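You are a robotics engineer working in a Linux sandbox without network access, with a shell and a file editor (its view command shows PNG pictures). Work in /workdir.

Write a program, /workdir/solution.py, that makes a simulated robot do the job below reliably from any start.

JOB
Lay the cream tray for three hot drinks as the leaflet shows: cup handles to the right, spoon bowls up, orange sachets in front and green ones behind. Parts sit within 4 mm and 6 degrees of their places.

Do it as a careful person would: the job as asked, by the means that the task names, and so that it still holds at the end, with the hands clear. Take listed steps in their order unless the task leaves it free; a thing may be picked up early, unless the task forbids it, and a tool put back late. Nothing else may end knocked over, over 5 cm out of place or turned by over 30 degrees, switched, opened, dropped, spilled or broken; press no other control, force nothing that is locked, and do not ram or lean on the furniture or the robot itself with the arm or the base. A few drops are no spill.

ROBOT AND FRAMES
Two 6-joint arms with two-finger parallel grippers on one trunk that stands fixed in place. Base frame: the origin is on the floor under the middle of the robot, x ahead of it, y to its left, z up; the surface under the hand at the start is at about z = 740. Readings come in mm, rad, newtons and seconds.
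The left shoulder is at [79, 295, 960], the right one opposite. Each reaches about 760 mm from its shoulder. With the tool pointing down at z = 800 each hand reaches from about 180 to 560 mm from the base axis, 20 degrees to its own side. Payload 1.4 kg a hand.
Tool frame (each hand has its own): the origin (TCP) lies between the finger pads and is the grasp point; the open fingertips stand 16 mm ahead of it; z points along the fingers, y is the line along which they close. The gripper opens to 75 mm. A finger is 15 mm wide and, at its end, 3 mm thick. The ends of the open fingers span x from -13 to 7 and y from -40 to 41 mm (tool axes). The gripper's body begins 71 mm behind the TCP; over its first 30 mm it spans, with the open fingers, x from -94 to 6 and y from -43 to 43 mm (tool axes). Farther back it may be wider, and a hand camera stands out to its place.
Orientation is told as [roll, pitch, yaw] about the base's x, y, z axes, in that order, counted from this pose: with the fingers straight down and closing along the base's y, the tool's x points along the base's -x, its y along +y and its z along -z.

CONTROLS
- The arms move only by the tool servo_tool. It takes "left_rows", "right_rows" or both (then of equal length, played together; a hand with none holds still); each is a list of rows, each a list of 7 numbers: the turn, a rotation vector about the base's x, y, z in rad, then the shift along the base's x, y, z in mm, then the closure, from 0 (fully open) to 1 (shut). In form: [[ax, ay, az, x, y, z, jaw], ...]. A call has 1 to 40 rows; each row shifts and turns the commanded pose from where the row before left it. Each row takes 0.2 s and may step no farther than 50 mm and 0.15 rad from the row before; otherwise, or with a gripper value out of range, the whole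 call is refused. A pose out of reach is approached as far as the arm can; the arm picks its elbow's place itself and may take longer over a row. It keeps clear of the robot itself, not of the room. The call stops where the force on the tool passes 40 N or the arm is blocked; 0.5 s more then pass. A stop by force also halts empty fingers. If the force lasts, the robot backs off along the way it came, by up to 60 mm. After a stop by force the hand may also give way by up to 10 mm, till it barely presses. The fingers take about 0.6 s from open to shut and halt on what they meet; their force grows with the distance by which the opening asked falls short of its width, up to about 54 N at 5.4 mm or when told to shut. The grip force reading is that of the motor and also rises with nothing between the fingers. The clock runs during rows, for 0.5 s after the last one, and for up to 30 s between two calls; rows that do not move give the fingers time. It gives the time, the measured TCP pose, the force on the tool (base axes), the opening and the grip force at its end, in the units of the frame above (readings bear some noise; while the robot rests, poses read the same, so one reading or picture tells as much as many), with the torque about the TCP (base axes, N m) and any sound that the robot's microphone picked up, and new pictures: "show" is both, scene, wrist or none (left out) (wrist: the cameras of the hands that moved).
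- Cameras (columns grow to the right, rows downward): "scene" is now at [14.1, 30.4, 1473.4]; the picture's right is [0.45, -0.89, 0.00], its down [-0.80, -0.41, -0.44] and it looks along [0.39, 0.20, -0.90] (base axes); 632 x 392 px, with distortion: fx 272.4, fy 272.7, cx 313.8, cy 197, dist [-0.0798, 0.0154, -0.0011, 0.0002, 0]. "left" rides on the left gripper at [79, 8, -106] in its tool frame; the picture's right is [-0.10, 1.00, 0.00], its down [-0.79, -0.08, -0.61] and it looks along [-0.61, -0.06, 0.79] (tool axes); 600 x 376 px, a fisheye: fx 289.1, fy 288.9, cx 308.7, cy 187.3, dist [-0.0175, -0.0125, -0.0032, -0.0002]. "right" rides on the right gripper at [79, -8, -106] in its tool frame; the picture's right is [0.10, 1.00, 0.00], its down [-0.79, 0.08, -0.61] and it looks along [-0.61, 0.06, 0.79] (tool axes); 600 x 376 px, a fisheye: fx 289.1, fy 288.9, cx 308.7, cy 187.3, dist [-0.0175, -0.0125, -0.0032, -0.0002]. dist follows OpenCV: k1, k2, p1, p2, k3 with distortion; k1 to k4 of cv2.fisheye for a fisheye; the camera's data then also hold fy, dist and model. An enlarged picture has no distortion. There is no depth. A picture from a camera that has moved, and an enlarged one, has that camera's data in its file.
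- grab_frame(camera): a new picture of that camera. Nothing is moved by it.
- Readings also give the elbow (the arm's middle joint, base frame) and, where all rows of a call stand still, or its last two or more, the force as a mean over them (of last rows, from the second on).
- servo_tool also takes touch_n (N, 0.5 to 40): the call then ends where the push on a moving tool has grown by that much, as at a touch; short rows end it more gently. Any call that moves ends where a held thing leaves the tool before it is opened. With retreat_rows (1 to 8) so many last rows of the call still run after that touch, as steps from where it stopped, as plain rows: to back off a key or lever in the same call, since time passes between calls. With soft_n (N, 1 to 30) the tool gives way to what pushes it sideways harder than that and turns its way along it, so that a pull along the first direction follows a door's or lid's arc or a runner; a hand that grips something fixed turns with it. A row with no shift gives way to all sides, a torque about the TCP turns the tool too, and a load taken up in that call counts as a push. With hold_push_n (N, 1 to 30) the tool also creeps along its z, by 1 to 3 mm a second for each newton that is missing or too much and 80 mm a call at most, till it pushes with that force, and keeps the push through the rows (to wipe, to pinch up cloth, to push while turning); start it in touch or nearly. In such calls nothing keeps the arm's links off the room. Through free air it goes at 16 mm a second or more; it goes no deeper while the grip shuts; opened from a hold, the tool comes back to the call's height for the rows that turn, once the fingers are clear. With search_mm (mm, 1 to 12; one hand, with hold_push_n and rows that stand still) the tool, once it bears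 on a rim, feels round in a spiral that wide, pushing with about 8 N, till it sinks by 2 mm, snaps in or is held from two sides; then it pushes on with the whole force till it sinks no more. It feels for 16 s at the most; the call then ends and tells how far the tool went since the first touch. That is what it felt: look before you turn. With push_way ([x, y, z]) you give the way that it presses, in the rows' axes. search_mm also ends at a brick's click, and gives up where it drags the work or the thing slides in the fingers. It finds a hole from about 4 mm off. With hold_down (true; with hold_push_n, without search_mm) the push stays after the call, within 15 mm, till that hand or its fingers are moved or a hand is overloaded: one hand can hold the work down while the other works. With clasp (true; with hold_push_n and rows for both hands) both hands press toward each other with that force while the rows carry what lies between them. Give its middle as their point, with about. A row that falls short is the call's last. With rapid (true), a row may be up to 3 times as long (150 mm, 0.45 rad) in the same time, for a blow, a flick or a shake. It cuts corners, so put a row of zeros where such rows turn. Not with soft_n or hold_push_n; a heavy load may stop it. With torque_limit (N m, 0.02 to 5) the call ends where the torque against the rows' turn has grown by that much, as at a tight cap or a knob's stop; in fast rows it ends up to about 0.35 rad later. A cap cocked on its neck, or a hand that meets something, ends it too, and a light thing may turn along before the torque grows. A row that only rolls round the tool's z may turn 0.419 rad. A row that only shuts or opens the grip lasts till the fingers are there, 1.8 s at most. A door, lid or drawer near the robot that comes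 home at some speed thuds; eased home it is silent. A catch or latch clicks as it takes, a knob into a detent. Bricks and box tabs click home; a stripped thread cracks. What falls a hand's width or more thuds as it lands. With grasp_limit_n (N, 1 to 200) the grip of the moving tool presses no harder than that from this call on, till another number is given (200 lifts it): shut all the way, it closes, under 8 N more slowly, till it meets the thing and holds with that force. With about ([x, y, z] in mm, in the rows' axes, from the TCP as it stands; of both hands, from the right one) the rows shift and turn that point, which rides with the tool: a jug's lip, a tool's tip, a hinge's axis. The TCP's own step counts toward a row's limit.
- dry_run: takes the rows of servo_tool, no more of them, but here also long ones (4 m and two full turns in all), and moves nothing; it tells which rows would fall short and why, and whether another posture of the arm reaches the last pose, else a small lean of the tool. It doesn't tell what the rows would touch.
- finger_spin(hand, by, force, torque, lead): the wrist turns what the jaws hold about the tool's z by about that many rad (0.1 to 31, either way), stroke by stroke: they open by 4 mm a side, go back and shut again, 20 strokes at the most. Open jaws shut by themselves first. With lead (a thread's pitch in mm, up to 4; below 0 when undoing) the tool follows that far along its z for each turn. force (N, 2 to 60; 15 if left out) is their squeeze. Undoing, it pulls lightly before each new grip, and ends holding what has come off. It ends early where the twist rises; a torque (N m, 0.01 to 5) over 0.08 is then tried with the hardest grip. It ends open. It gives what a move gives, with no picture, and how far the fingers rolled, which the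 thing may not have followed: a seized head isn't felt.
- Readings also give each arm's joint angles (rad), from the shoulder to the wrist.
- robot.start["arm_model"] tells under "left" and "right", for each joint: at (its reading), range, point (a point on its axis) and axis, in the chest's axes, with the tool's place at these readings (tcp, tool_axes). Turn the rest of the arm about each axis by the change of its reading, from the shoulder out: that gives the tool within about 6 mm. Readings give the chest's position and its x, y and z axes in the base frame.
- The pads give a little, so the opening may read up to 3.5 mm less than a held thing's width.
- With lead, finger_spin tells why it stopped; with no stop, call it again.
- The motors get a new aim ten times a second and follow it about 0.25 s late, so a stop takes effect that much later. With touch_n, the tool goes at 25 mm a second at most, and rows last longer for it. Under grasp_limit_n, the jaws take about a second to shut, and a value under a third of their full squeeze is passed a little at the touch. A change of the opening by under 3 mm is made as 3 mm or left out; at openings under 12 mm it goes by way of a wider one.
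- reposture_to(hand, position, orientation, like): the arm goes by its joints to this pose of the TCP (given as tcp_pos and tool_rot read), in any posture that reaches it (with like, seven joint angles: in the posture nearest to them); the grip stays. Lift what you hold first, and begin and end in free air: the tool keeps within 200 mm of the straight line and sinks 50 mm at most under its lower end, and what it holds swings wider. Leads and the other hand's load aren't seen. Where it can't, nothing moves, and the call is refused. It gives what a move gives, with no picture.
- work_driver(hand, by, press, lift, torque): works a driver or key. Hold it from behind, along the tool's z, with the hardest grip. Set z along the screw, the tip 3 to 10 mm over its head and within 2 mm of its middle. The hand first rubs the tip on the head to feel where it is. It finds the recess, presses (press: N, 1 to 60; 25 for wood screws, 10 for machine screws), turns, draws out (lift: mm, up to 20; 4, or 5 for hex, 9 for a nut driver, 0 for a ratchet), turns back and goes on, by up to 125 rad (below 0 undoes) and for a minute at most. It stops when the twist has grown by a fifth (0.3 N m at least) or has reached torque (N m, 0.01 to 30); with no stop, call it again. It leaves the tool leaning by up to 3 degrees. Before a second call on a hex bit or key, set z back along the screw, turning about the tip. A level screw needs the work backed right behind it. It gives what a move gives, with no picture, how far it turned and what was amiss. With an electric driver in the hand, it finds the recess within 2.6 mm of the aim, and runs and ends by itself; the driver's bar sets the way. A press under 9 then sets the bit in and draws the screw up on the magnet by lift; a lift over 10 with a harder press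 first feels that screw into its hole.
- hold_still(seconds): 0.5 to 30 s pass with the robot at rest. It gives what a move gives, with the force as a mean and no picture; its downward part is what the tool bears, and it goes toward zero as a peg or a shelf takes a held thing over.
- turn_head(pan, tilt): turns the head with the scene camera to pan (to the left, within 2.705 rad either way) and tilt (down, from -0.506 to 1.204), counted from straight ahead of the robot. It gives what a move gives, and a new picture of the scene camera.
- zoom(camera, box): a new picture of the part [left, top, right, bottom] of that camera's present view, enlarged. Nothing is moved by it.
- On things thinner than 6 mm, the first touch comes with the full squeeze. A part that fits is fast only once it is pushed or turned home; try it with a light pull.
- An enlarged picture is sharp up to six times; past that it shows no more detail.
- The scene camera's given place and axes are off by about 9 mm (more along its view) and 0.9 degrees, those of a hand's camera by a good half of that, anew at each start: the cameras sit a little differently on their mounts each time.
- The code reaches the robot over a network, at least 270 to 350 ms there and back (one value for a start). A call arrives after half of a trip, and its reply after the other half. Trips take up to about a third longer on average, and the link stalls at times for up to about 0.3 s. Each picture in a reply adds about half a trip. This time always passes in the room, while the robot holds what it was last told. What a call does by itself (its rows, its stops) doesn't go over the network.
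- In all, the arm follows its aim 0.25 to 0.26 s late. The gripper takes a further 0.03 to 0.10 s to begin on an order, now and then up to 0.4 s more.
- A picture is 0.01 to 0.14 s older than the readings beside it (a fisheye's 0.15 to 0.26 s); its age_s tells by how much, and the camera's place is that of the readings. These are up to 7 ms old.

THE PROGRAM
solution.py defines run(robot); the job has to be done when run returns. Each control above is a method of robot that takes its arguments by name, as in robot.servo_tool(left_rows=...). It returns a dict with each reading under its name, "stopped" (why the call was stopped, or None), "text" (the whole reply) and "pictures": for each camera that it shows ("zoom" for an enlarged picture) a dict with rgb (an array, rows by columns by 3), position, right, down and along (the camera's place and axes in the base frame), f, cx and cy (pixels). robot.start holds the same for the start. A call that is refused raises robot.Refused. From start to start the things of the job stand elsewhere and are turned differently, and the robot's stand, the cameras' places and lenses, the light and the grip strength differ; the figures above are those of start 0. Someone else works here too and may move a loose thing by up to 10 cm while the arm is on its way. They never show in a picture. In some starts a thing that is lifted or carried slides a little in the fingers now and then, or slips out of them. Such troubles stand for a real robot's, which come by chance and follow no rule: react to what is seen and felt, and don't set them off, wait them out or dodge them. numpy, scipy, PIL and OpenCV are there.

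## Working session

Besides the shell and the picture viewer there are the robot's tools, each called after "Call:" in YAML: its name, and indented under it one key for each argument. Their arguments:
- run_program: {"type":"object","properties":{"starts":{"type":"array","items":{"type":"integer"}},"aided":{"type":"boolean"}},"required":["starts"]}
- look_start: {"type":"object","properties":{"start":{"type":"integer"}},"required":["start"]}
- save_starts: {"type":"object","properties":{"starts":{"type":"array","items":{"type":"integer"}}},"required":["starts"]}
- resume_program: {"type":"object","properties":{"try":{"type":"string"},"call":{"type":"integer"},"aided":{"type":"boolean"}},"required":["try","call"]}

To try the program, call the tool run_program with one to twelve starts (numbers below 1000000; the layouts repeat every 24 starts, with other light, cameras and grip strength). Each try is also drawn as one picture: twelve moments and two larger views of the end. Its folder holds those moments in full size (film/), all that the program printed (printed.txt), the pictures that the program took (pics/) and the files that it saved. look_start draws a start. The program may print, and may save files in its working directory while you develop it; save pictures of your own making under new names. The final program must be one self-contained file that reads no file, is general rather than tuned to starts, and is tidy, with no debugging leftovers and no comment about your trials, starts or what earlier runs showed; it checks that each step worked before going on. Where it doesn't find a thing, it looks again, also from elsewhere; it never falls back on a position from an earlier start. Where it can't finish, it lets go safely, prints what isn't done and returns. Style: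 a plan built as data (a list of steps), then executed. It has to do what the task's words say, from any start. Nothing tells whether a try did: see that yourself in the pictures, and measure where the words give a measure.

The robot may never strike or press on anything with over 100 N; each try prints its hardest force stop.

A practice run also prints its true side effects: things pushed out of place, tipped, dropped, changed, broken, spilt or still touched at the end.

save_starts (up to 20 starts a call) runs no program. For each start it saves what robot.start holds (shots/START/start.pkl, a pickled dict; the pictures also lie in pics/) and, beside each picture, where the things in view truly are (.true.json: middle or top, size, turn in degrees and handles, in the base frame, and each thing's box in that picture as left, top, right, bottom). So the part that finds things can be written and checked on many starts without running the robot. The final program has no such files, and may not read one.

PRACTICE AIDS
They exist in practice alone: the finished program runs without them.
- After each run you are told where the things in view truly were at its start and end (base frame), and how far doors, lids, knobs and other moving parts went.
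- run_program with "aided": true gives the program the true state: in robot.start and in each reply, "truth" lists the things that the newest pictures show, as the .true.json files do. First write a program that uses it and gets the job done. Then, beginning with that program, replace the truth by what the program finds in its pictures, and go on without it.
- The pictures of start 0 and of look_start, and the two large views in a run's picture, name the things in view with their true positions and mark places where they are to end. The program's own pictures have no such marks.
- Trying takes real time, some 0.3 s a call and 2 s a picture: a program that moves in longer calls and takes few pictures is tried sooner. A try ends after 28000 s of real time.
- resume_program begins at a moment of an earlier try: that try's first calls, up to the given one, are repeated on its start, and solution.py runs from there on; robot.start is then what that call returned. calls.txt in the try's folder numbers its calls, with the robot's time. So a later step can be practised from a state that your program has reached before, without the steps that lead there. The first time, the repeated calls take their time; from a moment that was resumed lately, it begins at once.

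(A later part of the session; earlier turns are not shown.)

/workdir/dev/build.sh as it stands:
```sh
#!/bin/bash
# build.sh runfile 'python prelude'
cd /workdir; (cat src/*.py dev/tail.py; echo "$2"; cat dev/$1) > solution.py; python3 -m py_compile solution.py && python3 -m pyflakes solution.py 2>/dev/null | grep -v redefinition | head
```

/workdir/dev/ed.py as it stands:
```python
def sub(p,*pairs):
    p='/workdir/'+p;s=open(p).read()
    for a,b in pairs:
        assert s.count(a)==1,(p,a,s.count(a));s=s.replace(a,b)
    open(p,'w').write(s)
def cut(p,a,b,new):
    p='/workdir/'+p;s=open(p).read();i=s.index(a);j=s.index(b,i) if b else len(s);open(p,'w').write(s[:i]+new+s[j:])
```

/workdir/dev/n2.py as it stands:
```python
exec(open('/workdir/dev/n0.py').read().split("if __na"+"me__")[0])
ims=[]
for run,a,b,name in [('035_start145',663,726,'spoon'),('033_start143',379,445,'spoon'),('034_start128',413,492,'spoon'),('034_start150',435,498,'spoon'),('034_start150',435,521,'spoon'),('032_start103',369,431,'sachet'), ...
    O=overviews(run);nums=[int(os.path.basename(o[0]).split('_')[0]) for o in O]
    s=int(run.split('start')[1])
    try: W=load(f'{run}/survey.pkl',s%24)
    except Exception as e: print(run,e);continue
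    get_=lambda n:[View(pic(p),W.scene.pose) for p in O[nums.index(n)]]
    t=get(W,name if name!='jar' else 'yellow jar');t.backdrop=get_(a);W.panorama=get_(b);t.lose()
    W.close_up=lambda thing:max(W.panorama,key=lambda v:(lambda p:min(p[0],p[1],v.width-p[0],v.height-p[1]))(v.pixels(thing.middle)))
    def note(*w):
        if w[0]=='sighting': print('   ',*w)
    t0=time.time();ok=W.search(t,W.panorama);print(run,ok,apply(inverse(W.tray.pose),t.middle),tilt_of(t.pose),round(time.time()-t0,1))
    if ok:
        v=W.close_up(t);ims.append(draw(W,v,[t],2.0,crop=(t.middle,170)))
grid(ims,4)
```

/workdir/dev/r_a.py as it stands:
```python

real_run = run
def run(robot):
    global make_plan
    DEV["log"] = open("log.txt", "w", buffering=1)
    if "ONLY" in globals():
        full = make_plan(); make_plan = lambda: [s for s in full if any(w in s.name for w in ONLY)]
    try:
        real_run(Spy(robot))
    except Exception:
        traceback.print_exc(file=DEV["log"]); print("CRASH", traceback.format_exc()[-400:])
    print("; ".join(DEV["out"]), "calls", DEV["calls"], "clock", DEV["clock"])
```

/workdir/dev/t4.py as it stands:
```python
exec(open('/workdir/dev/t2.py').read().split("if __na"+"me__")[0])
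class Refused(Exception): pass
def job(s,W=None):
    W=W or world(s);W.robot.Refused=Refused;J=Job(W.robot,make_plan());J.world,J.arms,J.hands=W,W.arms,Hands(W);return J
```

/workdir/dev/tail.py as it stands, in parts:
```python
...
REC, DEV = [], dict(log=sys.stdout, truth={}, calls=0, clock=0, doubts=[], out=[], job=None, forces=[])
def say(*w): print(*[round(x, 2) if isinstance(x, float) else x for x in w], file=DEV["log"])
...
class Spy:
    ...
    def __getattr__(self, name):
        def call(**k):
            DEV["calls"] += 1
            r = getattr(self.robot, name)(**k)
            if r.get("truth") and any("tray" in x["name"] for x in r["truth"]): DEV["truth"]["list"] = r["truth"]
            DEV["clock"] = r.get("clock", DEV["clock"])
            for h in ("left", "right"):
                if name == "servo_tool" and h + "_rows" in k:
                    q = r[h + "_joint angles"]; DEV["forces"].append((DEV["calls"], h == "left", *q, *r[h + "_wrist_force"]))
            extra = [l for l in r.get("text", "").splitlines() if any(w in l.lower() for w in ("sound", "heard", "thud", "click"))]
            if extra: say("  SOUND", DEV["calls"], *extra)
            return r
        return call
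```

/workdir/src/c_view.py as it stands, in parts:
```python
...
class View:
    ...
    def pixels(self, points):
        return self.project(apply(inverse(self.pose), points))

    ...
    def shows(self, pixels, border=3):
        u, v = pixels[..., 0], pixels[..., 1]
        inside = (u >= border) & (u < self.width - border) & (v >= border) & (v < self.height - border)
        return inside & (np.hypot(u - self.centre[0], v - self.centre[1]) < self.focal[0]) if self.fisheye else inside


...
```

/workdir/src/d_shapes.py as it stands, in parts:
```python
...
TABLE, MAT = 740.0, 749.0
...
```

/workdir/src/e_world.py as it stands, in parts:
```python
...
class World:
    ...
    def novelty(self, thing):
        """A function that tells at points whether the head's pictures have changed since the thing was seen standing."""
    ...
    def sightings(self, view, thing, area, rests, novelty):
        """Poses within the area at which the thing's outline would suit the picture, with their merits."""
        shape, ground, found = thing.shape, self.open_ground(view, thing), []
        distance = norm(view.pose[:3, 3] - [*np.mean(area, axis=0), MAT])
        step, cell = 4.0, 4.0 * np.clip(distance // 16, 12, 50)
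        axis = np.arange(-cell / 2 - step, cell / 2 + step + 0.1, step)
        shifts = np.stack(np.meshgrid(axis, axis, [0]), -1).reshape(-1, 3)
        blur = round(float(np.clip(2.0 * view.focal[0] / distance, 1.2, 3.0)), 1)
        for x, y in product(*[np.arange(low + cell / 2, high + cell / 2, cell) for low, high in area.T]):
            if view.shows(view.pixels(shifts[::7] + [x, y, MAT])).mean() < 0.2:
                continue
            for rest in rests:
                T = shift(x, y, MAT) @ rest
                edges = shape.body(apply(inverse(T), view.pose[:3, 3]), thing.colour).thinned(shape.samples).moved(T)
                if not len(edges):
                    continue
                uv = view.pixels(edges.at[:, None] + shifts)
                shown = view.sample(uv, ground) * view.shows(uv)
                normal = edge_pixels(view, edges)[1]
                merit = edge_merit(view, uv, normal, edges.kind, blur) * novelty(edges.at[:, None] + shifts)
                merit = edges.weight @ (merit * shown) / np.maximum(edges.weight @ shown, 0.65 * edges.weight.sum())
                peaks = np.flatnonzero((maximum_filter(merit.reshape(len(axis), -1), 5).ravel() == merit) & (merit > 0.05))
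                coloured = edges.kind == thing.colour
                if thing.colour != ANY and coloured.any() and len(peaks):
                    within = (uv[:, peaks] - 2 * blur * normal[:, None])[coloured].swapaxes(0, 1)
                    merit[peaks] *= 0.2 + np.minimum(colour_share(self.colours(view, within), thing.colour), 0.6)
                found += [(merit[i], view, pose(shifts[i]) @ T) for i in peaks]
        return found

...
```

View /workdir/m.png

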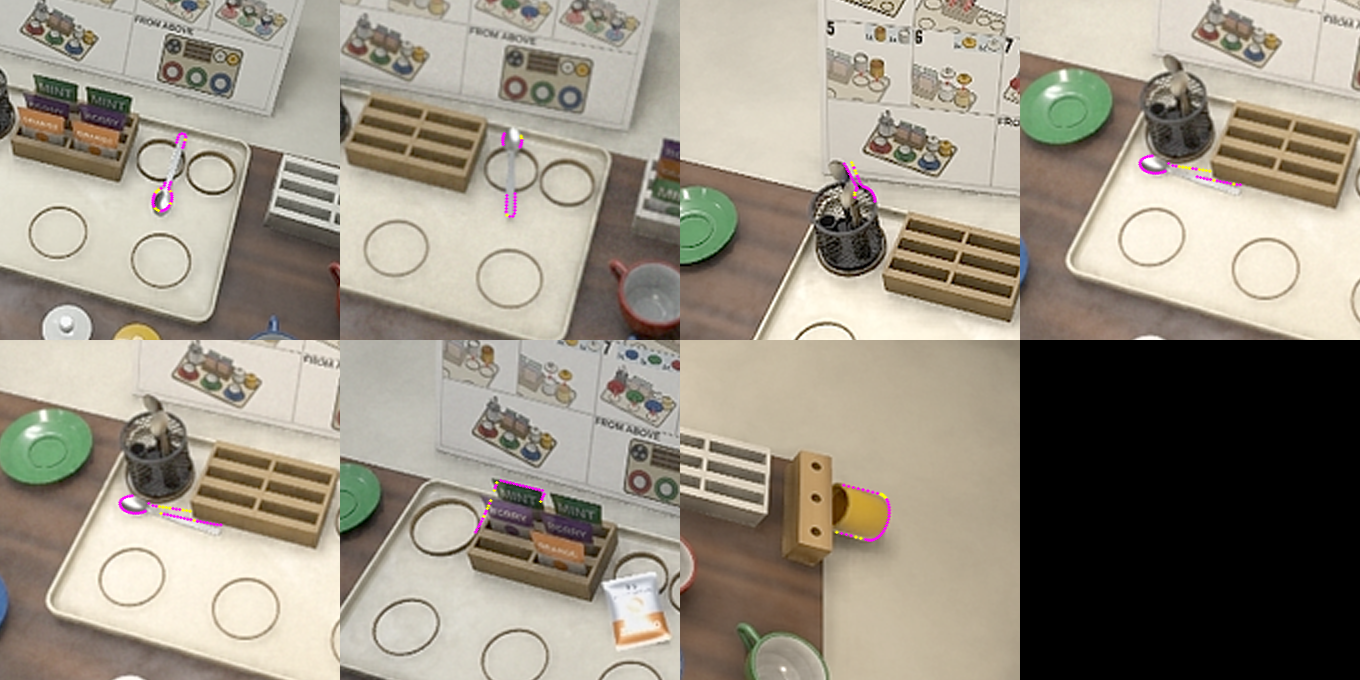

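```bash
cd /workdir/dev; cat > e.py <<'EOF'
from ed import *
sub('src/e_world.py',
('''            if view.shows(view.pixels(shifts[::7] + [x, y, MAT])).mean() < 0.2:
''','''            if view.shows(view.pixels(shifts + [x, y, MAT])).mean() < 0.2 or novelty(shifts + [x, y, MAT]).max() < 0.5:
'''))
sub('dev/tail.py',
('''            DEV["calls"] += 1
''','''            DEV["calls"] += 1
            for a in DEV["job"].arms if DEV["job"] and name == "servo_tool" and "DROP" in globals() else ():
                rows = k.get(a.name + "_rows")
                if rows and a.held and len(rows) > 12:
                    kind = a.held.name.split()[-1]; DEV["carry", kind] = n = DEV.get(("carry", kind), 0) + 1
                    if n in DROP.get(kind, ()):
                        rng = np.random.default_rng(int(abs(self.start["left_tcp_pos"][0]) * 10) + n); i = int(rng.uniform(0, 1) * (len(rows) - 4)) + 1
                        k[a.name + "_rows"] = rows = rows[:i] + [[0.0] * 6 + [max(0.0, 1 - (a.width + 6) / 75)]] * 2 + [[0.0] * 6 + [1.0]] * 5
                        k[a.name + "_rows"] = rows[-40:]; say("INJECTED DROP", kind, i)
'''))
EOF
python3 e.py; cd ..; python3 dev/n2.py 2>&1 | grep -v sighting; (P=1 W=sachet,holder,spoon TRUE=1 python3 dev/smoke.py 1 & P=1 TRUE=1 python3 dev/smoke.py 13; wait) 2>&1 | cut -c1-250; grep -n "slipped" runs/03[0-5]*/log.txt | cut -c1-220
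```

```text
035_start145 True [  62.8  -109.17    7.37] 90.1286809800071 37.3
033_start143 True [ 73.03 -92.67   6.87] 89.68305356315744 42.1
034_start128 True [181.05 191.49   1.43] 94.8081499789293 39.8
034_start150 True [ 28.47 117.89   5.27] 92.43477326827328 44.7
034_start150 True [ 28.1  117.36   5.95] 91.79378854515795 40.1
032_start103 True [116.21  84.7    8.39] 89.55895799605335 41.2
031_start104 True [  75.77 -481.1    20.76] 96.11177954548612 19.6
1 1 [466 186] 609 [0.65 1.44] psac14l osac11l psac18l rel sspo24rH rel sspo26rH As3l As1l As1l Ah8l
13 13 [470 120] 987 [0.71 1.38] gsac11l psac11l osac16l gsac11l psac21r> psac10l osac20r> osac10l sspo20rH rel sspo26rH As6l As1l As1l Ah8l
runs/031_start103/log.txt:182:TROUBLE Trouble('the holder slipped from the left hand') call 477 carry_out:2350 pick:2023 creep:374 follow:351 play_rows:329 check_grip:315
runs/031_start103/log.txt:416:TROUBLE Trouble('the white lid slipped from the left hand') call 1046 carry_out:2350 pick:2023 creep:374 follow:351 play_rows:329 check_grip:315
runs/031_start104/log.txt:455:TROUBLE Trouble('the yellow jar slipped from the right hand') call 1126 carry_out:2352 put:2094 travel:1924 swing:356 follow:351 play_rows:329 check_grip:315
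runs/032_start103/log.txt:77:TROUBLE Trouble('the orange sachet slipped from the left hand') call 201 carry_out:2364 put:2091 travel:1921 swing:357 follow:351 play_rows:329 check_grip:315
runs/032_start104/log.txt:213:TROUBLE Trouble('the holder slipped from the left hand') call 561 carry_out:2364 put:2091 travel:1921 swing:357 follow:351 play_rows:329 check_grip:315
runs/032_start128/log.txt:388:TROUBLE Trouble('the yellow jar slipped from the right hand') call 977 carry_out:2364 put:2091 travel:1921 swing:357 follow:351 play_rows:329 check_grip:315
runs/033_start143/log.txt:154:TROUBLE Trouble('the spoon slipped from the left hand') call 384 carry_out:2457 put:2147 travel:1966 swing:358 follow:352 play_rows:330 check_grip:316
runs/034_start128/log.txt:105:TROUBLE Trouble('the spoon slipped from the left hand') call 251 carry_out:2464 put:2152 travel:1970 swing:358 follow:352 play_rows:330 check_grip:316
runs/034_start150/log.txt:174:TROUBLE Trouble('the spoon slipped from the left hand') call 436 carry_out:2464 put:2152 travel:1970 swing:358 follow:352 play_rows:330 check_grip:316
runs/035_start128/log.txt:366:TROUBLE Trouble('the yellow jar slipped from the right hand') call 888 carry_out:2560 put:2241 travel:2054 swing:358 follow:352 play_rows:330 check_grip:316
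runs/035_start128/log.txt:401:TROUBLE Trouble('the white lid slipped from the left hand') call 969 carry_out:2559 pick:2172 creep:376 follow:352 play_rows:330 check_grip:316
runs/035_start128/log.txt:557:TROUBLE Trouble('the green cup slipped from the left hand') call 1295 carry_out:2560 put:2241 travel:2054 swing:358 follow:352 play_rows:330 check_grip:316
runs/035_start143/log.txt:215:TROUBLE Trouble('the holder slipped from the left hand') call 548 carry_out:2559 pick:2172 creep:376 follow:352 play_rows:330 check_grip:316
runs/035_start143/log.txt:424:TROUBLE Trouble('the yellow jar slipped from the right hand') call 1039 carry_out:2559 pick:2172 creep:376 follow:352 play_rows:330 check_grip:316
runs/035_start145/log.txt:266:TROUBLE Trouble('the spoon slipped from the left hand') call 656 carry_out:2560 put:2241 travel:2054 swing:358 follow:352 play_rows:330 check_grip:316
```

```bash
cd /workdir; dev/build.sh r_a.py ''
```

```text
(no output)
```

Call:
run_program:
  starts: [104,109,124,145]
  aided: true

```text
start 104: the program ran to its end; ended at 2861 s after 1556 calls; force stops 0; side effects: none; picture: runs/036_start104/film.png
truly, at the start (base frame, mm): cream guest tray middle [412.0, 152.0, 768.0], turned -90.0 degrees; red saucer middle [366.0, 695.0, 750.0], turned -51.0 degrees; red cup middle [359.0, -113.0, 775.0], turned 60.0 degrees; green saucer middle [453.0, 488.0, 759.0], turned 173.0 degrees; green cup middle [284.0, -245.0, 775.0], turned 50.0 degrees; blue saucer middle [257.0, 437.0, 759.0], turned -90.0 degrees; blue cup middle [260.0, -118.0, 775.0], turned 10.0 degrees; small mesh holder middle [651.0, 488.0, 776.0], turned 13.0 degrees; little spoon middle [437.0, -280.0, 814.0], turned -90.0 degrees; little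 spoon middle [479.0, -280.0, 814.0], turned -90.0 degrees; little spoon middle [521.0, -280.0, 814.0], turned -90.0 degrees; green sachet middle [491.0, -195.0, 794.0], turned -90.0 degrees; green sachet middle [464.0, -125.0, 794.0], turned -90.0 degrees; purple sachet middle [518.0, -125.0, 794.0], turned -90.0 degrees; purple sachet middle [464.0, -195.0, 794.0], turned -90.0 degrees; orange sachet middle [518.0, -195.0, 794.0], turned -90.0 degrees
truly, at the end (base frame, mm): cream guest tray middle [412.0, 152.0, 768.0], turned -90.0 degrees; red saucer middle [350.0, 280.0, 763.0], turned -140.0 degrees; red cup middle [351.0, 267.0, 784.0], turned -89.0 degrees; green saucer middle [350.0, 151.0, 763.0], turned 97.0 degrees; green cup middle [349.0, 141.0, 784.0], turned -89.0 degrees; blue saucer middle [351.0, 24.0, 763.0], turned -119.0 degrees; blue cup middle [351.0, 13.0, 784.0], turned -91.0 degrees; small mesh holder middle [483.0, 301.0, 789.0], turned 32.0 degrees; little spoon middle [503.0, 302.0, 818.0], turned -88.0 degrees; little spoon middle [475.0, 283.0, 818.0], turned 151.0 degrees; little spoon middle [472.0, 317.0, 818.0], turned 33.0 degrees; green sachet middle [512.0, 208.0, 795.0], turned -90.0 degrees; green sachet middle [512.0, 139.0, 795.0], turned -90.0 degrees; purple sachet middle [484.0, 138.0, 795.0], turned -90.0 degrees; purple sachet middle [484.0, 208.0, 795.0], turned -90.0 degrees; orange sachet middle [457.0, 207.0, 795.0], turned -90.0 degrees
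gsac 0.7/0.7; psac 0.6/1.5; osac 0.1/0.5; gsac 1.1/1.6; gsac 0.5/0.7; psac 0.8/1.6; osac 1.1/1.7; osac 0.4/1.0; hhol 1.0/1.8; sspo 2.7/2.4; sspo 2.3/2.0; sspo 0.4/1.4; sspo 0.7/0.5; sspo 2.3/2.0; wjar 0.6/0.0; yjar 1.3/0.0; wlid 0.9/0.0; ylid 0.5/0.0; bsau 0.2/0.0; gsau 1.2/0.0; rsau 0.3/0.0; rcup 1.2/0.2; gcup 1.7/1.7; bcup 0.9/1.2; sspo 1.4/1.5 calls 1556 clock 2848.8

start 109: the program ran to its end; ended at 3379 s after 1863 calls; force stops 0; side effects: none; picture: runs/036_start109/film.png
truly, at the start (base frame, mm): cream guest tray middle [470.0, 120.0, 768.0], turned -90.0 degrees; red saucer middle [410.0, 515.0, 759.0], turned -90.0 degrees; red cup middle [416.0, -145.0, 775.0], turned 60.0 degrees; green saucer middle [715.0, 418.0, 750.0], turned 171.0 degrees; green cup middle [316.0, -268.0, 775.0], turned -15.0 degrees; blue saucer middle [315.0, 405.0, 759.0], turned -90.0 degrees; blue cup middle [317.0, -150.0, 775.0], turned 10.0 degrees; small mesh holder middle [533.0, 592.0, 783.0], turned 5.0 degrees; little spoon middle [493.0, -312.0, 814.0], turned -90.0 degrees; little spoon middle [535.0, -312.0, 814.0], turned -90.0 degrees; little spoon middle [577.0, -312.0, 814.0], turned -90.0 degrees; green sachet middle [548.0, -227.0, 794.0], turned -90.0 degrees; green sachet middle [521.0, -157.0, 794.0], turned -90.0 degrees; purple sachet middle [575.0, -157.0, 794.0], turned -90.0 degrees; purple sachet middle [521.0, -227.0, 794.0], turned -90.0 degrees; orange sachet middle [575.0, -227.0, 794.0], turned -90.0 degrees
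truly, at the end (base frame, mm): cream guest tray middle [470.0, 120.0, 768.0], turned -90.0 degrees; red saucer middle [408.0, 248.0, 763.0], turned -120.0 degrees; red cup middle [408.0, 237.0, 784.0], turned -90.0 degrees; green saucer middle [408.0, 120.0, 763.0], turned 111.0 degrees; green cup middle [407.0, 109.0, 784.0], turned -89.0 degrees; blue saucer middle [408.0, -8.0, 763.0], turned -91.0 degrees; blue cup middle [406.0, -20.0, 784.0], turned -89.0 degrees; small mesh holder middle [541.0, 269.0, 789.0], turned -91.0 degrees; little spoon middle [562.0, 269.0, 818.0], turned -83.0 degrees; little spoon middle [530.0, 252.0, 818.0], turned 148.0 degrees; little spoon middle [532.0, 287.0, 818.0], turned 28.0 degrees; green sachet middle [569.0, 177.0, 795.0], turned -90.0 degrees; green sachet middle [568.0, 105.0, 795.0], turned -90.0 degrees; purple sachet middle [542.0, 175.0, 795.0], turned -90.0 degrees; purple sachet middle [542.0, 105.0, 795.0], turned -90.0 degrees; orange sachet middle [515.0, 107.0, 795.0], turned -91.0 degrees
gsac 0.8/0.5; psac 1.7/1.6; osac 0.7/0.7; gsac 0.6/1.0; gsac 3.3/4.0; gsac 2.9/3.1; psac 1.0/1.2; psac 0.5/0.7; osac 0.2/0.5; osac 0.6/0.9; hhol 1.1/0.1; sspo 0.2/0.6; sspo 1.6/1.2; sspo 0.4/0.5; sspo 2.3/2.6; sspo 0.7/0.7; hhol 0.6/0.3; wjar 0.4/0.0; yjar 0.9/0.0; wlid 1.6/0.0; ylid 0.3/0.0; bsau 0.3/0.0; gsau 1.1/0.0; rsau 0.8/0.0; sspo 2.2/1.9; sspo 1.3/1.7; rcup 0.8/0.5; gcup 1.8/1.5; bcup 0.7/1.7; hhol 1.0/0.3 calls 1863 clock 3368.0

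start 124: the program ran to its end; ended at 2847 s after 1545 calls; force stops 0; side effects: none; picture: runs/036_start124/film.png
truly, at the start (base frame, mm): cream guest tray middle [470.0, 170.0, 768.0], turned -90.0 degrees; red saucer middle [479.0, 497.0, 759.0], turned 33.0 degrees; red cup middle [416.0, -95.0, 775.0], turned 60.0 degrees; green saucer middle [650.0, 670.0, 750.0], turned -131.0 degrees; green cup middle [341.0, -207.0, 775.0], turned 0.0 degrees; blue saucer middle [300.0, 469.0, 759.0], turned -69.0 degrees; blue cup middle [317.0, -100.0, 775.0], turned 10.0 degrees; small mesh holder middle [712.0, 491.0, 776.0], turned -28.0 degrees; little spoon middle [494.0, -262.0, 814.0], turned -90.0 degrees; little spoon middle [536.0, -262.0, 814.0], turned -90.0 degrees; little spoon middle [578.0, -262.0, 814.0], turned -90.0 degrees; green sachet middle [548.0, -177.0, 794.0], turned -90.0 degrees; green sachet middle [521.0, -107.0, 794.0], turned -90.0 degrees; purple sachet middle [575.0, -107.0, 794.0], turned -90.0 degrees; purple sachet middle [521.0, -177.0, 794.0], turned -90.0 degrees; orange sachet middle [575.0, -177.0, 794.0], turned -90.0 degrees
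truly, at the end (base frame, mm): cream guest tray middle [470.0, 170.0, 768.0], turned -90.0 degrees; red saucer middle [408.0, 298.0, 763.0], turned 19.0 degrees; red cup middle [409.0, 285.0, 784.0], turned -90.0 degrees; green saucer middle [408.0, 170.0, 763.0], turned 169.0 degrees; green cup middle [408.0, 159.0, 784.0], turned -89.0 degrees; blue saucer middle [408.0, 42.0, 763.0], turned -85.0 degrees; blue cup middle [409.0, 31.0, 784.0], turned -91.0 degrees; small mesh holder middle [541.0, 318.0, 789.0], turned -90.0 degrees; little spoon middle [532.0, 300.0, 818.0], turned 152.0 degrees; little spoon middle [531.0, 335.0, 818.0], turned 33.0 degrees; little spoon middle [559.0, 318.0, 818.0], turned -90.0 degrees; green sachet middle [569.0, 226.0, 795.0], turned -90.0 degrees; green sachet middle [568.0, 156.0, 795.0], turned -90.0 degrees; purple sachet middle [542.0, 225.0, 795.0], turned -90.0 degrees; purple sachet middle [542.0, 156.0, 795.0], turned -90.0 degrees; orange sachet middle [515.0, 227.0, 795.0], turned -90.0 degrees
gsac 0.2/0.2; psac 1.8/2.5; osac 0.3/0.6; gsac 0.8/1.1; gsac 0.3/0.1; psac 0.8/0.7; psac 0.7/0.6; osac 0.9/0.8; osac 0.8/1.0; hhol 0.8/0.0; sspo 0.3/2.0; sspo 2.7/3.2; sspo 1.8/1.7; sspo 0.1/0.4; sspo 0.4/0.5; wjar 1.2/0.0; yjar 1.3/0.0; wlid 0.8/0.0; ylid 0.7/0.0; bsau 0.4/0.0; gsau 0.4/0.0; rsau 0.6/0.0; rcup 1.6/0.3; gcup 0.3/0.9; bcup 1.6/2.1 calls 1545 clock 2840.8

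start 145: the program ran to its end; ended at 2887 s after 1517 calls; force stops 0; side effects: none; picture: runs/036_start145/film.png
truly, at the start (base frame, mm): cream guest tray middle [466.0, 186.0, 768.0], turned -90.0 degrees; red saucer middle [413.0, 623.0, 759.0], turned 99.0 degrees; red cup middle [412.0, -79.0, 775.0], turned 60.0 degrees; green saucer middle [531.0, 476.0, 759.0], turned -90.0 degrees; green cup middle [313.0, -202.0, 775.0], turned -15.0 degrees; blue saucer middle [277.0, 480.0, 759.0], turned -3.0 degrees; blue cup middle [313.0, -84.0, 775.0], turned 10.0 degrees; small mesh holder middle [703.0, 494.0, 776.0], turned 71.0 degrees; little spoon middle [490.0, -246.0, 814.0], turned -90.0 degrees; little spoon middle [574.0, -246.0, 814.0], turned -90.0 degrees; green sachet middle [544.0, -161.0, 794.0], turned -90.0 degrees; green sachet middle [517.0, -91.0, 794.0], turned -90.0 degrees; purple sachet middle [571.0, -91.0, 794.0], turned -90.0 degrees; purple sachet middle [517.0, -161.0, 794.0], turned -90.0 degrees; orange sachet middle [571.0, -161.0, 794.0], turned -90.0 degrees; orange sachet middle [544.0, -91.0, 794.0], turned -90.0 degrees
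truly, at the end (base frame, mm): cream guest tray middle [466.0, 186.0, 768.0], turned -90.0 degrees; red saucer middle [405.0, 314.0, 763.0], turned 39.0 degrees; red cup middle [406.0, 300.0, 784.0], turned -90.0 degrees; green saucer middle [404.0, 186.0, 763.0], turned -134.0 degrees; green cup middle [404.0, 175.0, 784.0], turned -90.0 degrees; blue saucer middle [404.0, 58.0, 763.0], turned -13.0 degrees; blue cup middle [405.0, 47.0, 784.0], turned -91.0 degrees; small mesh holder middle [537.0, 335.0, 789.0], turned 29.0 degrees; little spoon middle [556.0, 334.0, 818.0], turned -86.0 degrees; little spoon middle [527.0, 318.0, 818.0], turned 148.0 degrees; little spoon middle [529.0, 353.0, 818.0], turned 28.0 degrees; green sachet middle [565.0, 242.0, 795.0], turned -90.0 degrees; green sachet middle [565.0, 172.0, 795.0], turned -90.0 degrees; purple sachet middle [538.0, 241.0, 795.0], turned -90.0 degrees; purple sachet middle [538.0, 172.0, 795.0], turned -90.0 degrees; orange sachet middle [512.0, 243.0, 795.0], turned -90.0 degrees
gsac 0.2/0.5; psac 0.4/0.4; osac 0.3/0.8; gsac 0.7/1.0; gsac 0.2/0.5; psac 0.9/1.1; psac 0.4/0.6; osac 0.7/1.0; osac 1.4/1.2; hhol 0.7/2.6; sspo 1.1/1.9; sspo 2.2/2.2; sspo 1.1/1.5; sspo 0.3/1.6; sspo 1.1/0.9; wjar 0.2/0.0; yjar 0.6/0.0; wlid 1.3/0.0; ylid 0.8/0.0; bsau 0.4/0.0; gsau 0.6/0.0; rsau 1.5/0.0; rcup 1.6/0.2; gcup 0.8/0.0; bcup 2.1/1.1 calls 1517 clock 2880.5
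```

```bash
cd /workdir; python3 dev/ss.py '036_start*' 1 | cut -c1-330
```

```text
start104 
  hl2.6 H-1/-2 
  sr16.3H B:-4 H-2/-1 b[3.5/3.3 y-4/-4 t3/3] 
  sr15.7H R:-1 H-1/-2 b[3.4/3.3 y-5/-4 t3/3] r[2.7/2.0 y-2/+0 t2/3] 
  sr28.2H L:+2 H+1/+2 b[3.6/3.5 y+0/+14 t3/4] r[3.1/0.8 y-4/-5 t3/4] l[1.3/2.8 y+3/+3 t0/0] 
  sl4.1 B:+1 H+1/+2 b[1.5/1.8 y-2/+2 t0/0] r[2.1/0.8 y-5/-5 t4/4] l[1.9/2.8 y+2/+3 t0/0] 
  sl2.8 R:+1 H+2/+2 b[1.2/1.3 y-2/+2 t1/0] r[1.9/1.2 y+0/+1 t2/2] l[2.1/2.8 y+3/+3 t0/0] H+3/+2 b[1.3/1.3 y-3/+2 t1/0] r[1.9/1.2 y+1/+1 t2/2] l[2.0/2.8 y+2/+3 t0/0] 
  sl3.3 B:+2 H+2/+2 b[1.5/1.3 y+1/+2 t1/0] r[1.6/1.2 y+0/+1 t2/2] l[1.7/2.8 y+2/+3 t1/0]
start109 
  hl2.0 H+0/+0 
  sr29.2SH B:+30 H+0/+0 b[1.8/2.1 y+30/+30 t0/0] 
  sl4.1 B:-2 H+0/+0 b[1.1/1.8 y-2/-1 t1/0] 
  sr15.2H R:+0 H+1/+0 b[1.3/2.4 y-2/-1 t1/0] r[1.5/2.8 y+1/+1 t0/0] 
  sr26.4H L:+1 H+2/+2 b[0.7/0.8 y-2/+1 t1/0] r[1.1/2.2 y+5/+3 t0/0] l[4.2/4.8 y+0/+1 t2/2] 
  sl0.7 R:+2 H+1/+2 b[1.0/0.8 y-3/+1 t1/0] r[1.1/2.8 y+2/+2 t1/1] l[4.7/4.8 y+1/+1 t2/2] 
  hl7.8 H+0/+0 b[0.8/1.8 y-2/-2 t1/0] r[0.7/1.4 y-0/-1 t1/0] l[0.3/0.3 y-2/-2 t0/0] H-1/+0 b[0.6/2.8 y-4/-2 t1/0] r[0.5/1.4 y-1/-1 t1/0] l[1.5/0.3 y-7/-2 t2/0] 
  sl6.2 L:-2 H-0/+0 b[0.9/2.8 y-8/-2 t2/0] r[0.6/1.4 y-1/-1 t1/0] l[1.8/1.8 y-1/-1 t2/2] 
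  sl9.6 B:+0 H-2/-2 b[2.2/4.1 y-0/+6 t0/0] r[0.8/1.2 y-2/-3 t1/0] l[1.2/1.4 y-4/-3 t0/0] H-1/-2 b[2.8/4.1 y+1/+6 t1/0] r[1.1/1.2 y-3/-3 t0/0] l[1.8/1.4 y-3/-3 t0/0] 
  hl8.9 H-0/-1 b[0.3/0.8 y+4/+7 t0/0] r[1.6/2.8 y-2/-2 t0/0] l[1.8/2.0 y-4/-2 t1/0]
start124 
  hl5.7 H+0/+0 
  sr28.5SH B:+29 H+1/+0 b[1.4/1.7 y+29/+29 t0/0] 
  sl3.9 B:-0 H+1/+0 b[2.9/2.4 y-1/+1 t3/3] 
  sr15.6H R:-0 H+1/+0 r[1.9/2.3 y+2/+1 t2/2] b[3.2/3.4 y-1/+0 t3/3] 
  sr18.2H L:+1 H+1/+0 r[1.4/2.2 y+2/+1 t2/2] l[1.6/1.8 y+1/+3 t1/0] b[3.3/3.4 y-1/+0 t3/3] 
  sl11.1 B:-1 H+0/+0 r[1.6/2.3 y+1/+1 t2/2] l[1.4/1.8 y+0/+3 t1/0] b[1.4/2.4 y-1/+0 t0/0] H+0/+0 r[1.4/2.2 y+3/+2 t2/2] l[1.2/1.8 y+1/+3 t1/0] b[1.2/1.5 y-2/+0 t0/0] H-0/+0 r[1.6/2.3 y+3/+2 t2/2] l[1.4/1.8 y+0/+3 t1/0] b[1.6/2.4 y-3/+0 t0/0]
start145 
  hl4.9 H-3/-4 
  sr21.9H B:-5 H-5/-6 b[3.8/3.9 y-9/-5 t2/3] 
  sr15.5H R:-5 H-6/-6 b[2.8/3.0 y-8/-6 t2/2] r[1.8/1.1 y-6/-5 t2/3] 
  sr27.7H L:-5 H-1/-1 b[1.8/1.7 y-2/+6 t5/4] r[0.7/1.8 y+2/-2 t2/0] l[0.8/0.8 y-4/-6 t1/2] 
  sl7.8 B:-0 H-1/-1 b[1.7/1.5 y+1/+4 t1/0] r[1.5/1.8 y-1/-2 t0/0] l[1.2/0.8 y-7/-6 t1/2] 
  sl4.5 L:-2 H-1/-1 b[2.2/1.5 y+1/+4 t1/0] r[1.5/1.8 y-2/-2 t0/0] l[1.4/1.8 y-1/-2 t1/2] H-1/-1 b[2.0/1.5 y-1/+4 t1/0] r[1.6/1.8 y-1/-2 t0/0] l[1.8/1.8 y-3/-2 t1/2] H-1/-1 b[2.2/1.5 y-1/+4 t1/0] r[1.5/1.8 y-2/-2 t0/0] l[1.8/1.8 y-3/-2 t2/2]
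B 32 [-3.2  0.5 -0.5  0.2] [2.7 0.6 0.8 0.3]
R 26 [0.4 0.1 0.9 0.7] [1.  0.5 0.5 0.4]
L 22 [-0.9  0.2  0.4 -0.3] [1.4 0.7 0.6 0.3]
```

```bash
cd /workdir; grep -n "measure.*spoon" runs/036_start109/log.txt | tail -24 | awk 'NR%3==1' | cut -c1-150; grep -n "measure.*spoon" runs/036_start104/log.txt | head -6 | cut -c1-150; cat dev/v4.py; cat dev/mm.py | head -20
```

```text
430:measure L169 spoon 0.85/65 mine 91.0 149.3 68.3 -2.5 0.8 TRUE 92.0 149.0 69.0 1.0 0.0
450:measure L176 spoon 0.79/66 mine 90.4 149.2 68.6 -2.6 1.0 TRUE 92.0 149.0 69.0 1.0 0.0
477:measure L187 spoon 0.75/65 mine 92.1 148.5 69.4 -1.5 1.1 TRUE 93.0 148.0 69.0 -2.0 0.0
651:measure L253 spoon 0.73/64 mine 91.9 148.5 69.2 -4.0 1.1 TRUE 94.0 148.0 69.0 -2.0 0.0
669:measure L260 spoon 0.73/64 mine 91.3 147.8 69.5 -8.3 1.9 TRUE 94.0 148.0 69.0 -2.0 0.0
696:measure L271 spoon 0.62/64 mine 93.1 147.4 68.9 -0.4 0.5 TRUE 95.0 147.0 69.0 6.0 0.0
783:measure L307 spoon 0.72/64 mine 93.4 146.8 68.9 0.6 0.6 TRUE 95.0 147.0 69.0 6.0 0.0
814:measure L321 spoon 0.73/64 mine 91.1 148.5 68.7 4.0 0.4 TRUE 92.0 149.0 69.0 7.0 0.0
275:measure L107 spoon 0.93/70 mine 87.8 148.8 68.9 -4.2 2.6 TRUE 88.0 149.0 69.0 -4.0 3.0
313:measure L123 spoon 0.84/57 mine 87.9 149.0 68.5 -4.9 2.7 TRUE 88.0 149.0 69.0 -4.0 3.0
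314:measure L123 spoon 0.80/71 mine 62.4 134.9 68.5 -122.1 2.1 TRUE 62.0 134.0 69.0 240.0 3.0
362:measure L143 spoon 0.60/68 mine 94.2 150.9 68.2 0.4 2.8 TRUE 94.0 151.0 69.0 14.0 4.0
363:measure L143 spoon 0.82/72 mine 65.0 134.4 68.2 -123.5 3.2 TRUE 63.0 133.0 69.0 235.0 4.0
364:measure L143 spoon 0.77/62 mine 61.5 165.2 68.4 123.0 0.4 TRUE 60.0 165.0 69.0 123.0 0.0
exec(open('/workdir/dev/v1.py').read().split("if __na"+"me__==")[0].replace("""exec(open('/workdir/dev/v0.py').read().split("if __na"+"me__")[0])""","")) if 0 else None
exec(open('/workdir/dev/v0.py').read().split("if __na"+"me__")[0])
src=open('/workdir/dev/v1.py').read().split('\n',1)[1].split("if __na"+"me__")[0];exec(src)
def real(W,thing,views,O):
    W.zoom=lambda *a:views[0];out=[]
    global note
    def note(*a):
        if a[0]=='measure':
            _,e,fit,att=a;out.append((fit.support(e),fit.seen(e)))
            if e.shape is SPOON and len(views)>1:
                m=max(x[0] for x in att[:-1]);MARG.append(m-att[-1][0])
    if O.get('flip'):
        for t in W.load(thing)[1:]: t.pose=t.pose@turn(Z,180)
    W.measure(thing,views[1:]);return out
MARG=[]
O=eval(sys.argv[1]);t0=time.time();evaluate(O,P,real,True);print(time.time()-t0,np.sort(MARG).round(2))
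import sys,cv2,glob,numpy as np
# mm.py cols  run:name[:x0,y0,x1,y1[:scale]] ...
cols=int(sys.argv[1]);ims=[];run=box=None;s=1
for a in sys.argv[2:]:
    p=a.split(':')
    if p[0]: run=glob.glob(f'/workdir/runs/{p[0]}')[0]
    if len(p)>2: box=list(map(int,p[2].split(','))) if p[2] else None
    if len(p)>3: s=float(p[3])
    n=p[1];f=f'{run}/pics/{n}.png' if '_' in n else f'{run}/{n}' if '.' in n else f'{run}/look{n if n[-1] in "abcd" else n+"a"}.jpg'
    im=cv2.imread(f)
    if '_' in n: im=(255*(im/255.)**.75).astype(np.uint8)
    if box: im=im[box[1]:box[3],box[0]:box[2]]
    im=cv2.resize(im,None,fx=s,fy=s,interpolation=cv2.INTER_AREA if s<1 else cv2.INTER_CUBIC);cv2.putText(im,n,(4,16),0,.55,(0,255,0),1);ims.append(im)
H=max(i.shape[0] for i in ims);W=max(i.shape[1] for i in ims)
M=np.zeros((H*((len(ims)+cols-1)//cols),W*cols,3),np.uint8)
for k,i in enumerate(ims): M[k//cols*H:k//cols*H+i.shape[0],k%cols*W:k%cols*W+i.shape[1]]=i
f=min(1,1500/M.shape[1]);cv2.imwrite('/workdir/m.png',cv2.resize(M,None,fx=f,fy=f,interpolation=cv2.INTER_AREA))
```

```bash
cd /workdir; python3 dev/mm.py 3 036_start109:260a:250,100,700,550:1.1 :260b:200,50,700,550:1 :260c:200,50,700,550:1 036_start104:143a:250,100,700,550:1.1 :143b:200,50,700,550:1 :143c:200,50,700,550:1; python3 -c "
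import cv2;print([cv2.imread('/workdir/runs/036_start109/look260%s.jpg'%k).shape for k in 'abc'])"; cat dev/v0.py dev/v1.py
```

```text
[(584, 948, 3), (900, 900, 3), (900, 900, 3)]
exec(open('/workdir/dev/t4.py').read())
def sample(path):
    run,n=path.split('runs/')[1].split('/');s=int(run.split('start')[1]);W=load(f'{run}/c{n[1:]}',s%24);D=pickle.load(open(path,'rb'));views=[]
    for d in D['views']:
        v=View.__new__(View);v.__dict__.update(d);v.rgb=d['rgb'].astype(np.float32);v.gradients={};v.arm={'left':W.arms[0],'right':W.arms[1],None:None}[d['arm']];views.append(v)
    T=D['truth'];tr=[x for x in T if 'tray' in x['name']][0];M=W.tray.pose@inverse(upright(*tr['centre'][:2],749,tr['yaw']+90))
    h=get(W,'holder');L=W.load(h);tru=[]
    for t in L:
        c=[x for x in T if t.name in x['name']]
        x=min(c,key=lambda x:norm(apply(M,x['centre'])-t.middle)) if c else None
        tru.append(None if x is None or norm(apply(M,x['centre'])-t.middle)>14 else (apply(M,x['centre']),x['yaw']+90+yaw_of(M),x['tilt']))
    return W,views,L,tru
ALL=sorted(glob.glob('/workdir/runs/034_start*/v*.pkl'))
if __name__=='__main__':
    print(len(ALL),Counter(p.split('/')[-2] for p in ALL))
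    ims=[]
    for p in (ALL[20],ALL[-6]):
        W,views,L,tru=sample(p);print(p,[getattr(v,'tag',0) for v in views],[v.rgb.shape for v in views],tru)
        for v in views[:4]: ims.append(draw(W,v,L,.8 if v.arm else 1.9,crop=(L[0].middle+35*Z,185)))
    grid(ims,4)
exec(open('/workdir/dev/v0.py').read().split("if __na"+"me__")[0])
def shrink(v,k):
    if not v.arm or k==1: return v
    w=View.__new__(View);w.__dict__.update(v.__dict__);n=int(600*k);k=n/600;w.rgb=cv2.resize(v.rgb,(n,n),interpolation=cv2.INTER_AREA);w.width=w.height=n;w.focal=v.focal*k;w.centre=(v.centre+.5)*k-.5;w.gradients={};return w
def measure(W,thing,views,O):
    out=[]
    for each in W.load(thing):
        before,attempts=(each.local,each.covariance),[]
        st=O.get('st',(1.5,1.5,.3,2,2,4)) if each.shape is SPOON else (2,2,.3,.5,.5,6)
        for wobble in [np.eye(4),*each.shape.wobbles]:
            each.local,each.covariance=before[0]@wobble,spread(st)
            fit=W.fit(views,[each],O.get('r',WIDE))
            attempts.append((fit.support(each)-2.5*bool(attempts)/max(fit.seen(each),1),fit,each.pose))
        _,fit,T=max(attempts,key=lambda a:a[0])
        each.local,each.covariance=before
        if each is thing:
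            P=[t.pose for t in W.load(thing)[1:]];each.seen(T,fit.covariance[6:,6:])
            if O.get('cam'):
                for v in views[1:]: W.fit([v],[],NEAR,[thing],spread((.7,.7,.7,.1,.1,.1)))
        else:
            each.seen(T,fit.covariance[6:,6:])
            if O.get('second'): each.covariance=spread(O['second']);fit=W.fit(views[1:],[each],O.get('r2',NEAR))
        out.append((fit.support(each),fit.seen(each)))
    return out
N=np.array([[91.3,148.7],[62.8,132.2],[62.8,165.2]])
def evaluate(O,paths,fn=measure,verbose=False):
    E=[]
    for p in paths:
        W,views,L,tru=sample(p);tags=[getattr(v,'tag',0) for v in views]
        vs=[views[0]]*O.get('head',1)+[shrink(views[tags.index(t)],O.get('k',1)) for t in O['tags'] if t in tags]
        S=fn(W,L[0],vs,O) if not O.get('none') else [(0,0)]*4
        for t,x,s in zip(L,tru,S):
            if x is None: continue
            k=3 if t is L[0] else np.linalg.norm(N-apply(inverse(W.tray.pose),t.middle)[:2],axis=1).argmin()
            E.append((k,*(t.middle-x[0])[:2],wrap(yaw_of(t.pose)-x[1]+(0 if k==3 else 90)-(0 if k==3 else 90),120 if k==3 else 360),tilt_of(t.pose)-x[2],*s))
            if verbose and (abs(E[-1][3])>3 or norm(E[-1][1:3])>2): print(p[-20:],np.array(E[-1]))
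    E=np.array(E);print(O)
    for k in range(4): e=E[E[:,0]==k][:,1:];print('  ','BRLH'[k],len(e),e.mean(0).round(1),e.std(0)[:4].round(1),np.abs(e[:,:4]).max(0).round(1),e[:,4].min().round(2))
P=[p for i,p in enumerate(ALL) if '109' not in p or i%3==0]
A,B,C,D=(12,90,15),(12,-90,15),(12,90,0),(22,60,10)
if __name__=='__main__':
    for O in eval(sys.argv[1]): t0=time.time();evaluate(O,P,verbose=len(sys.argv)>2);print(time.time()-t0)
```

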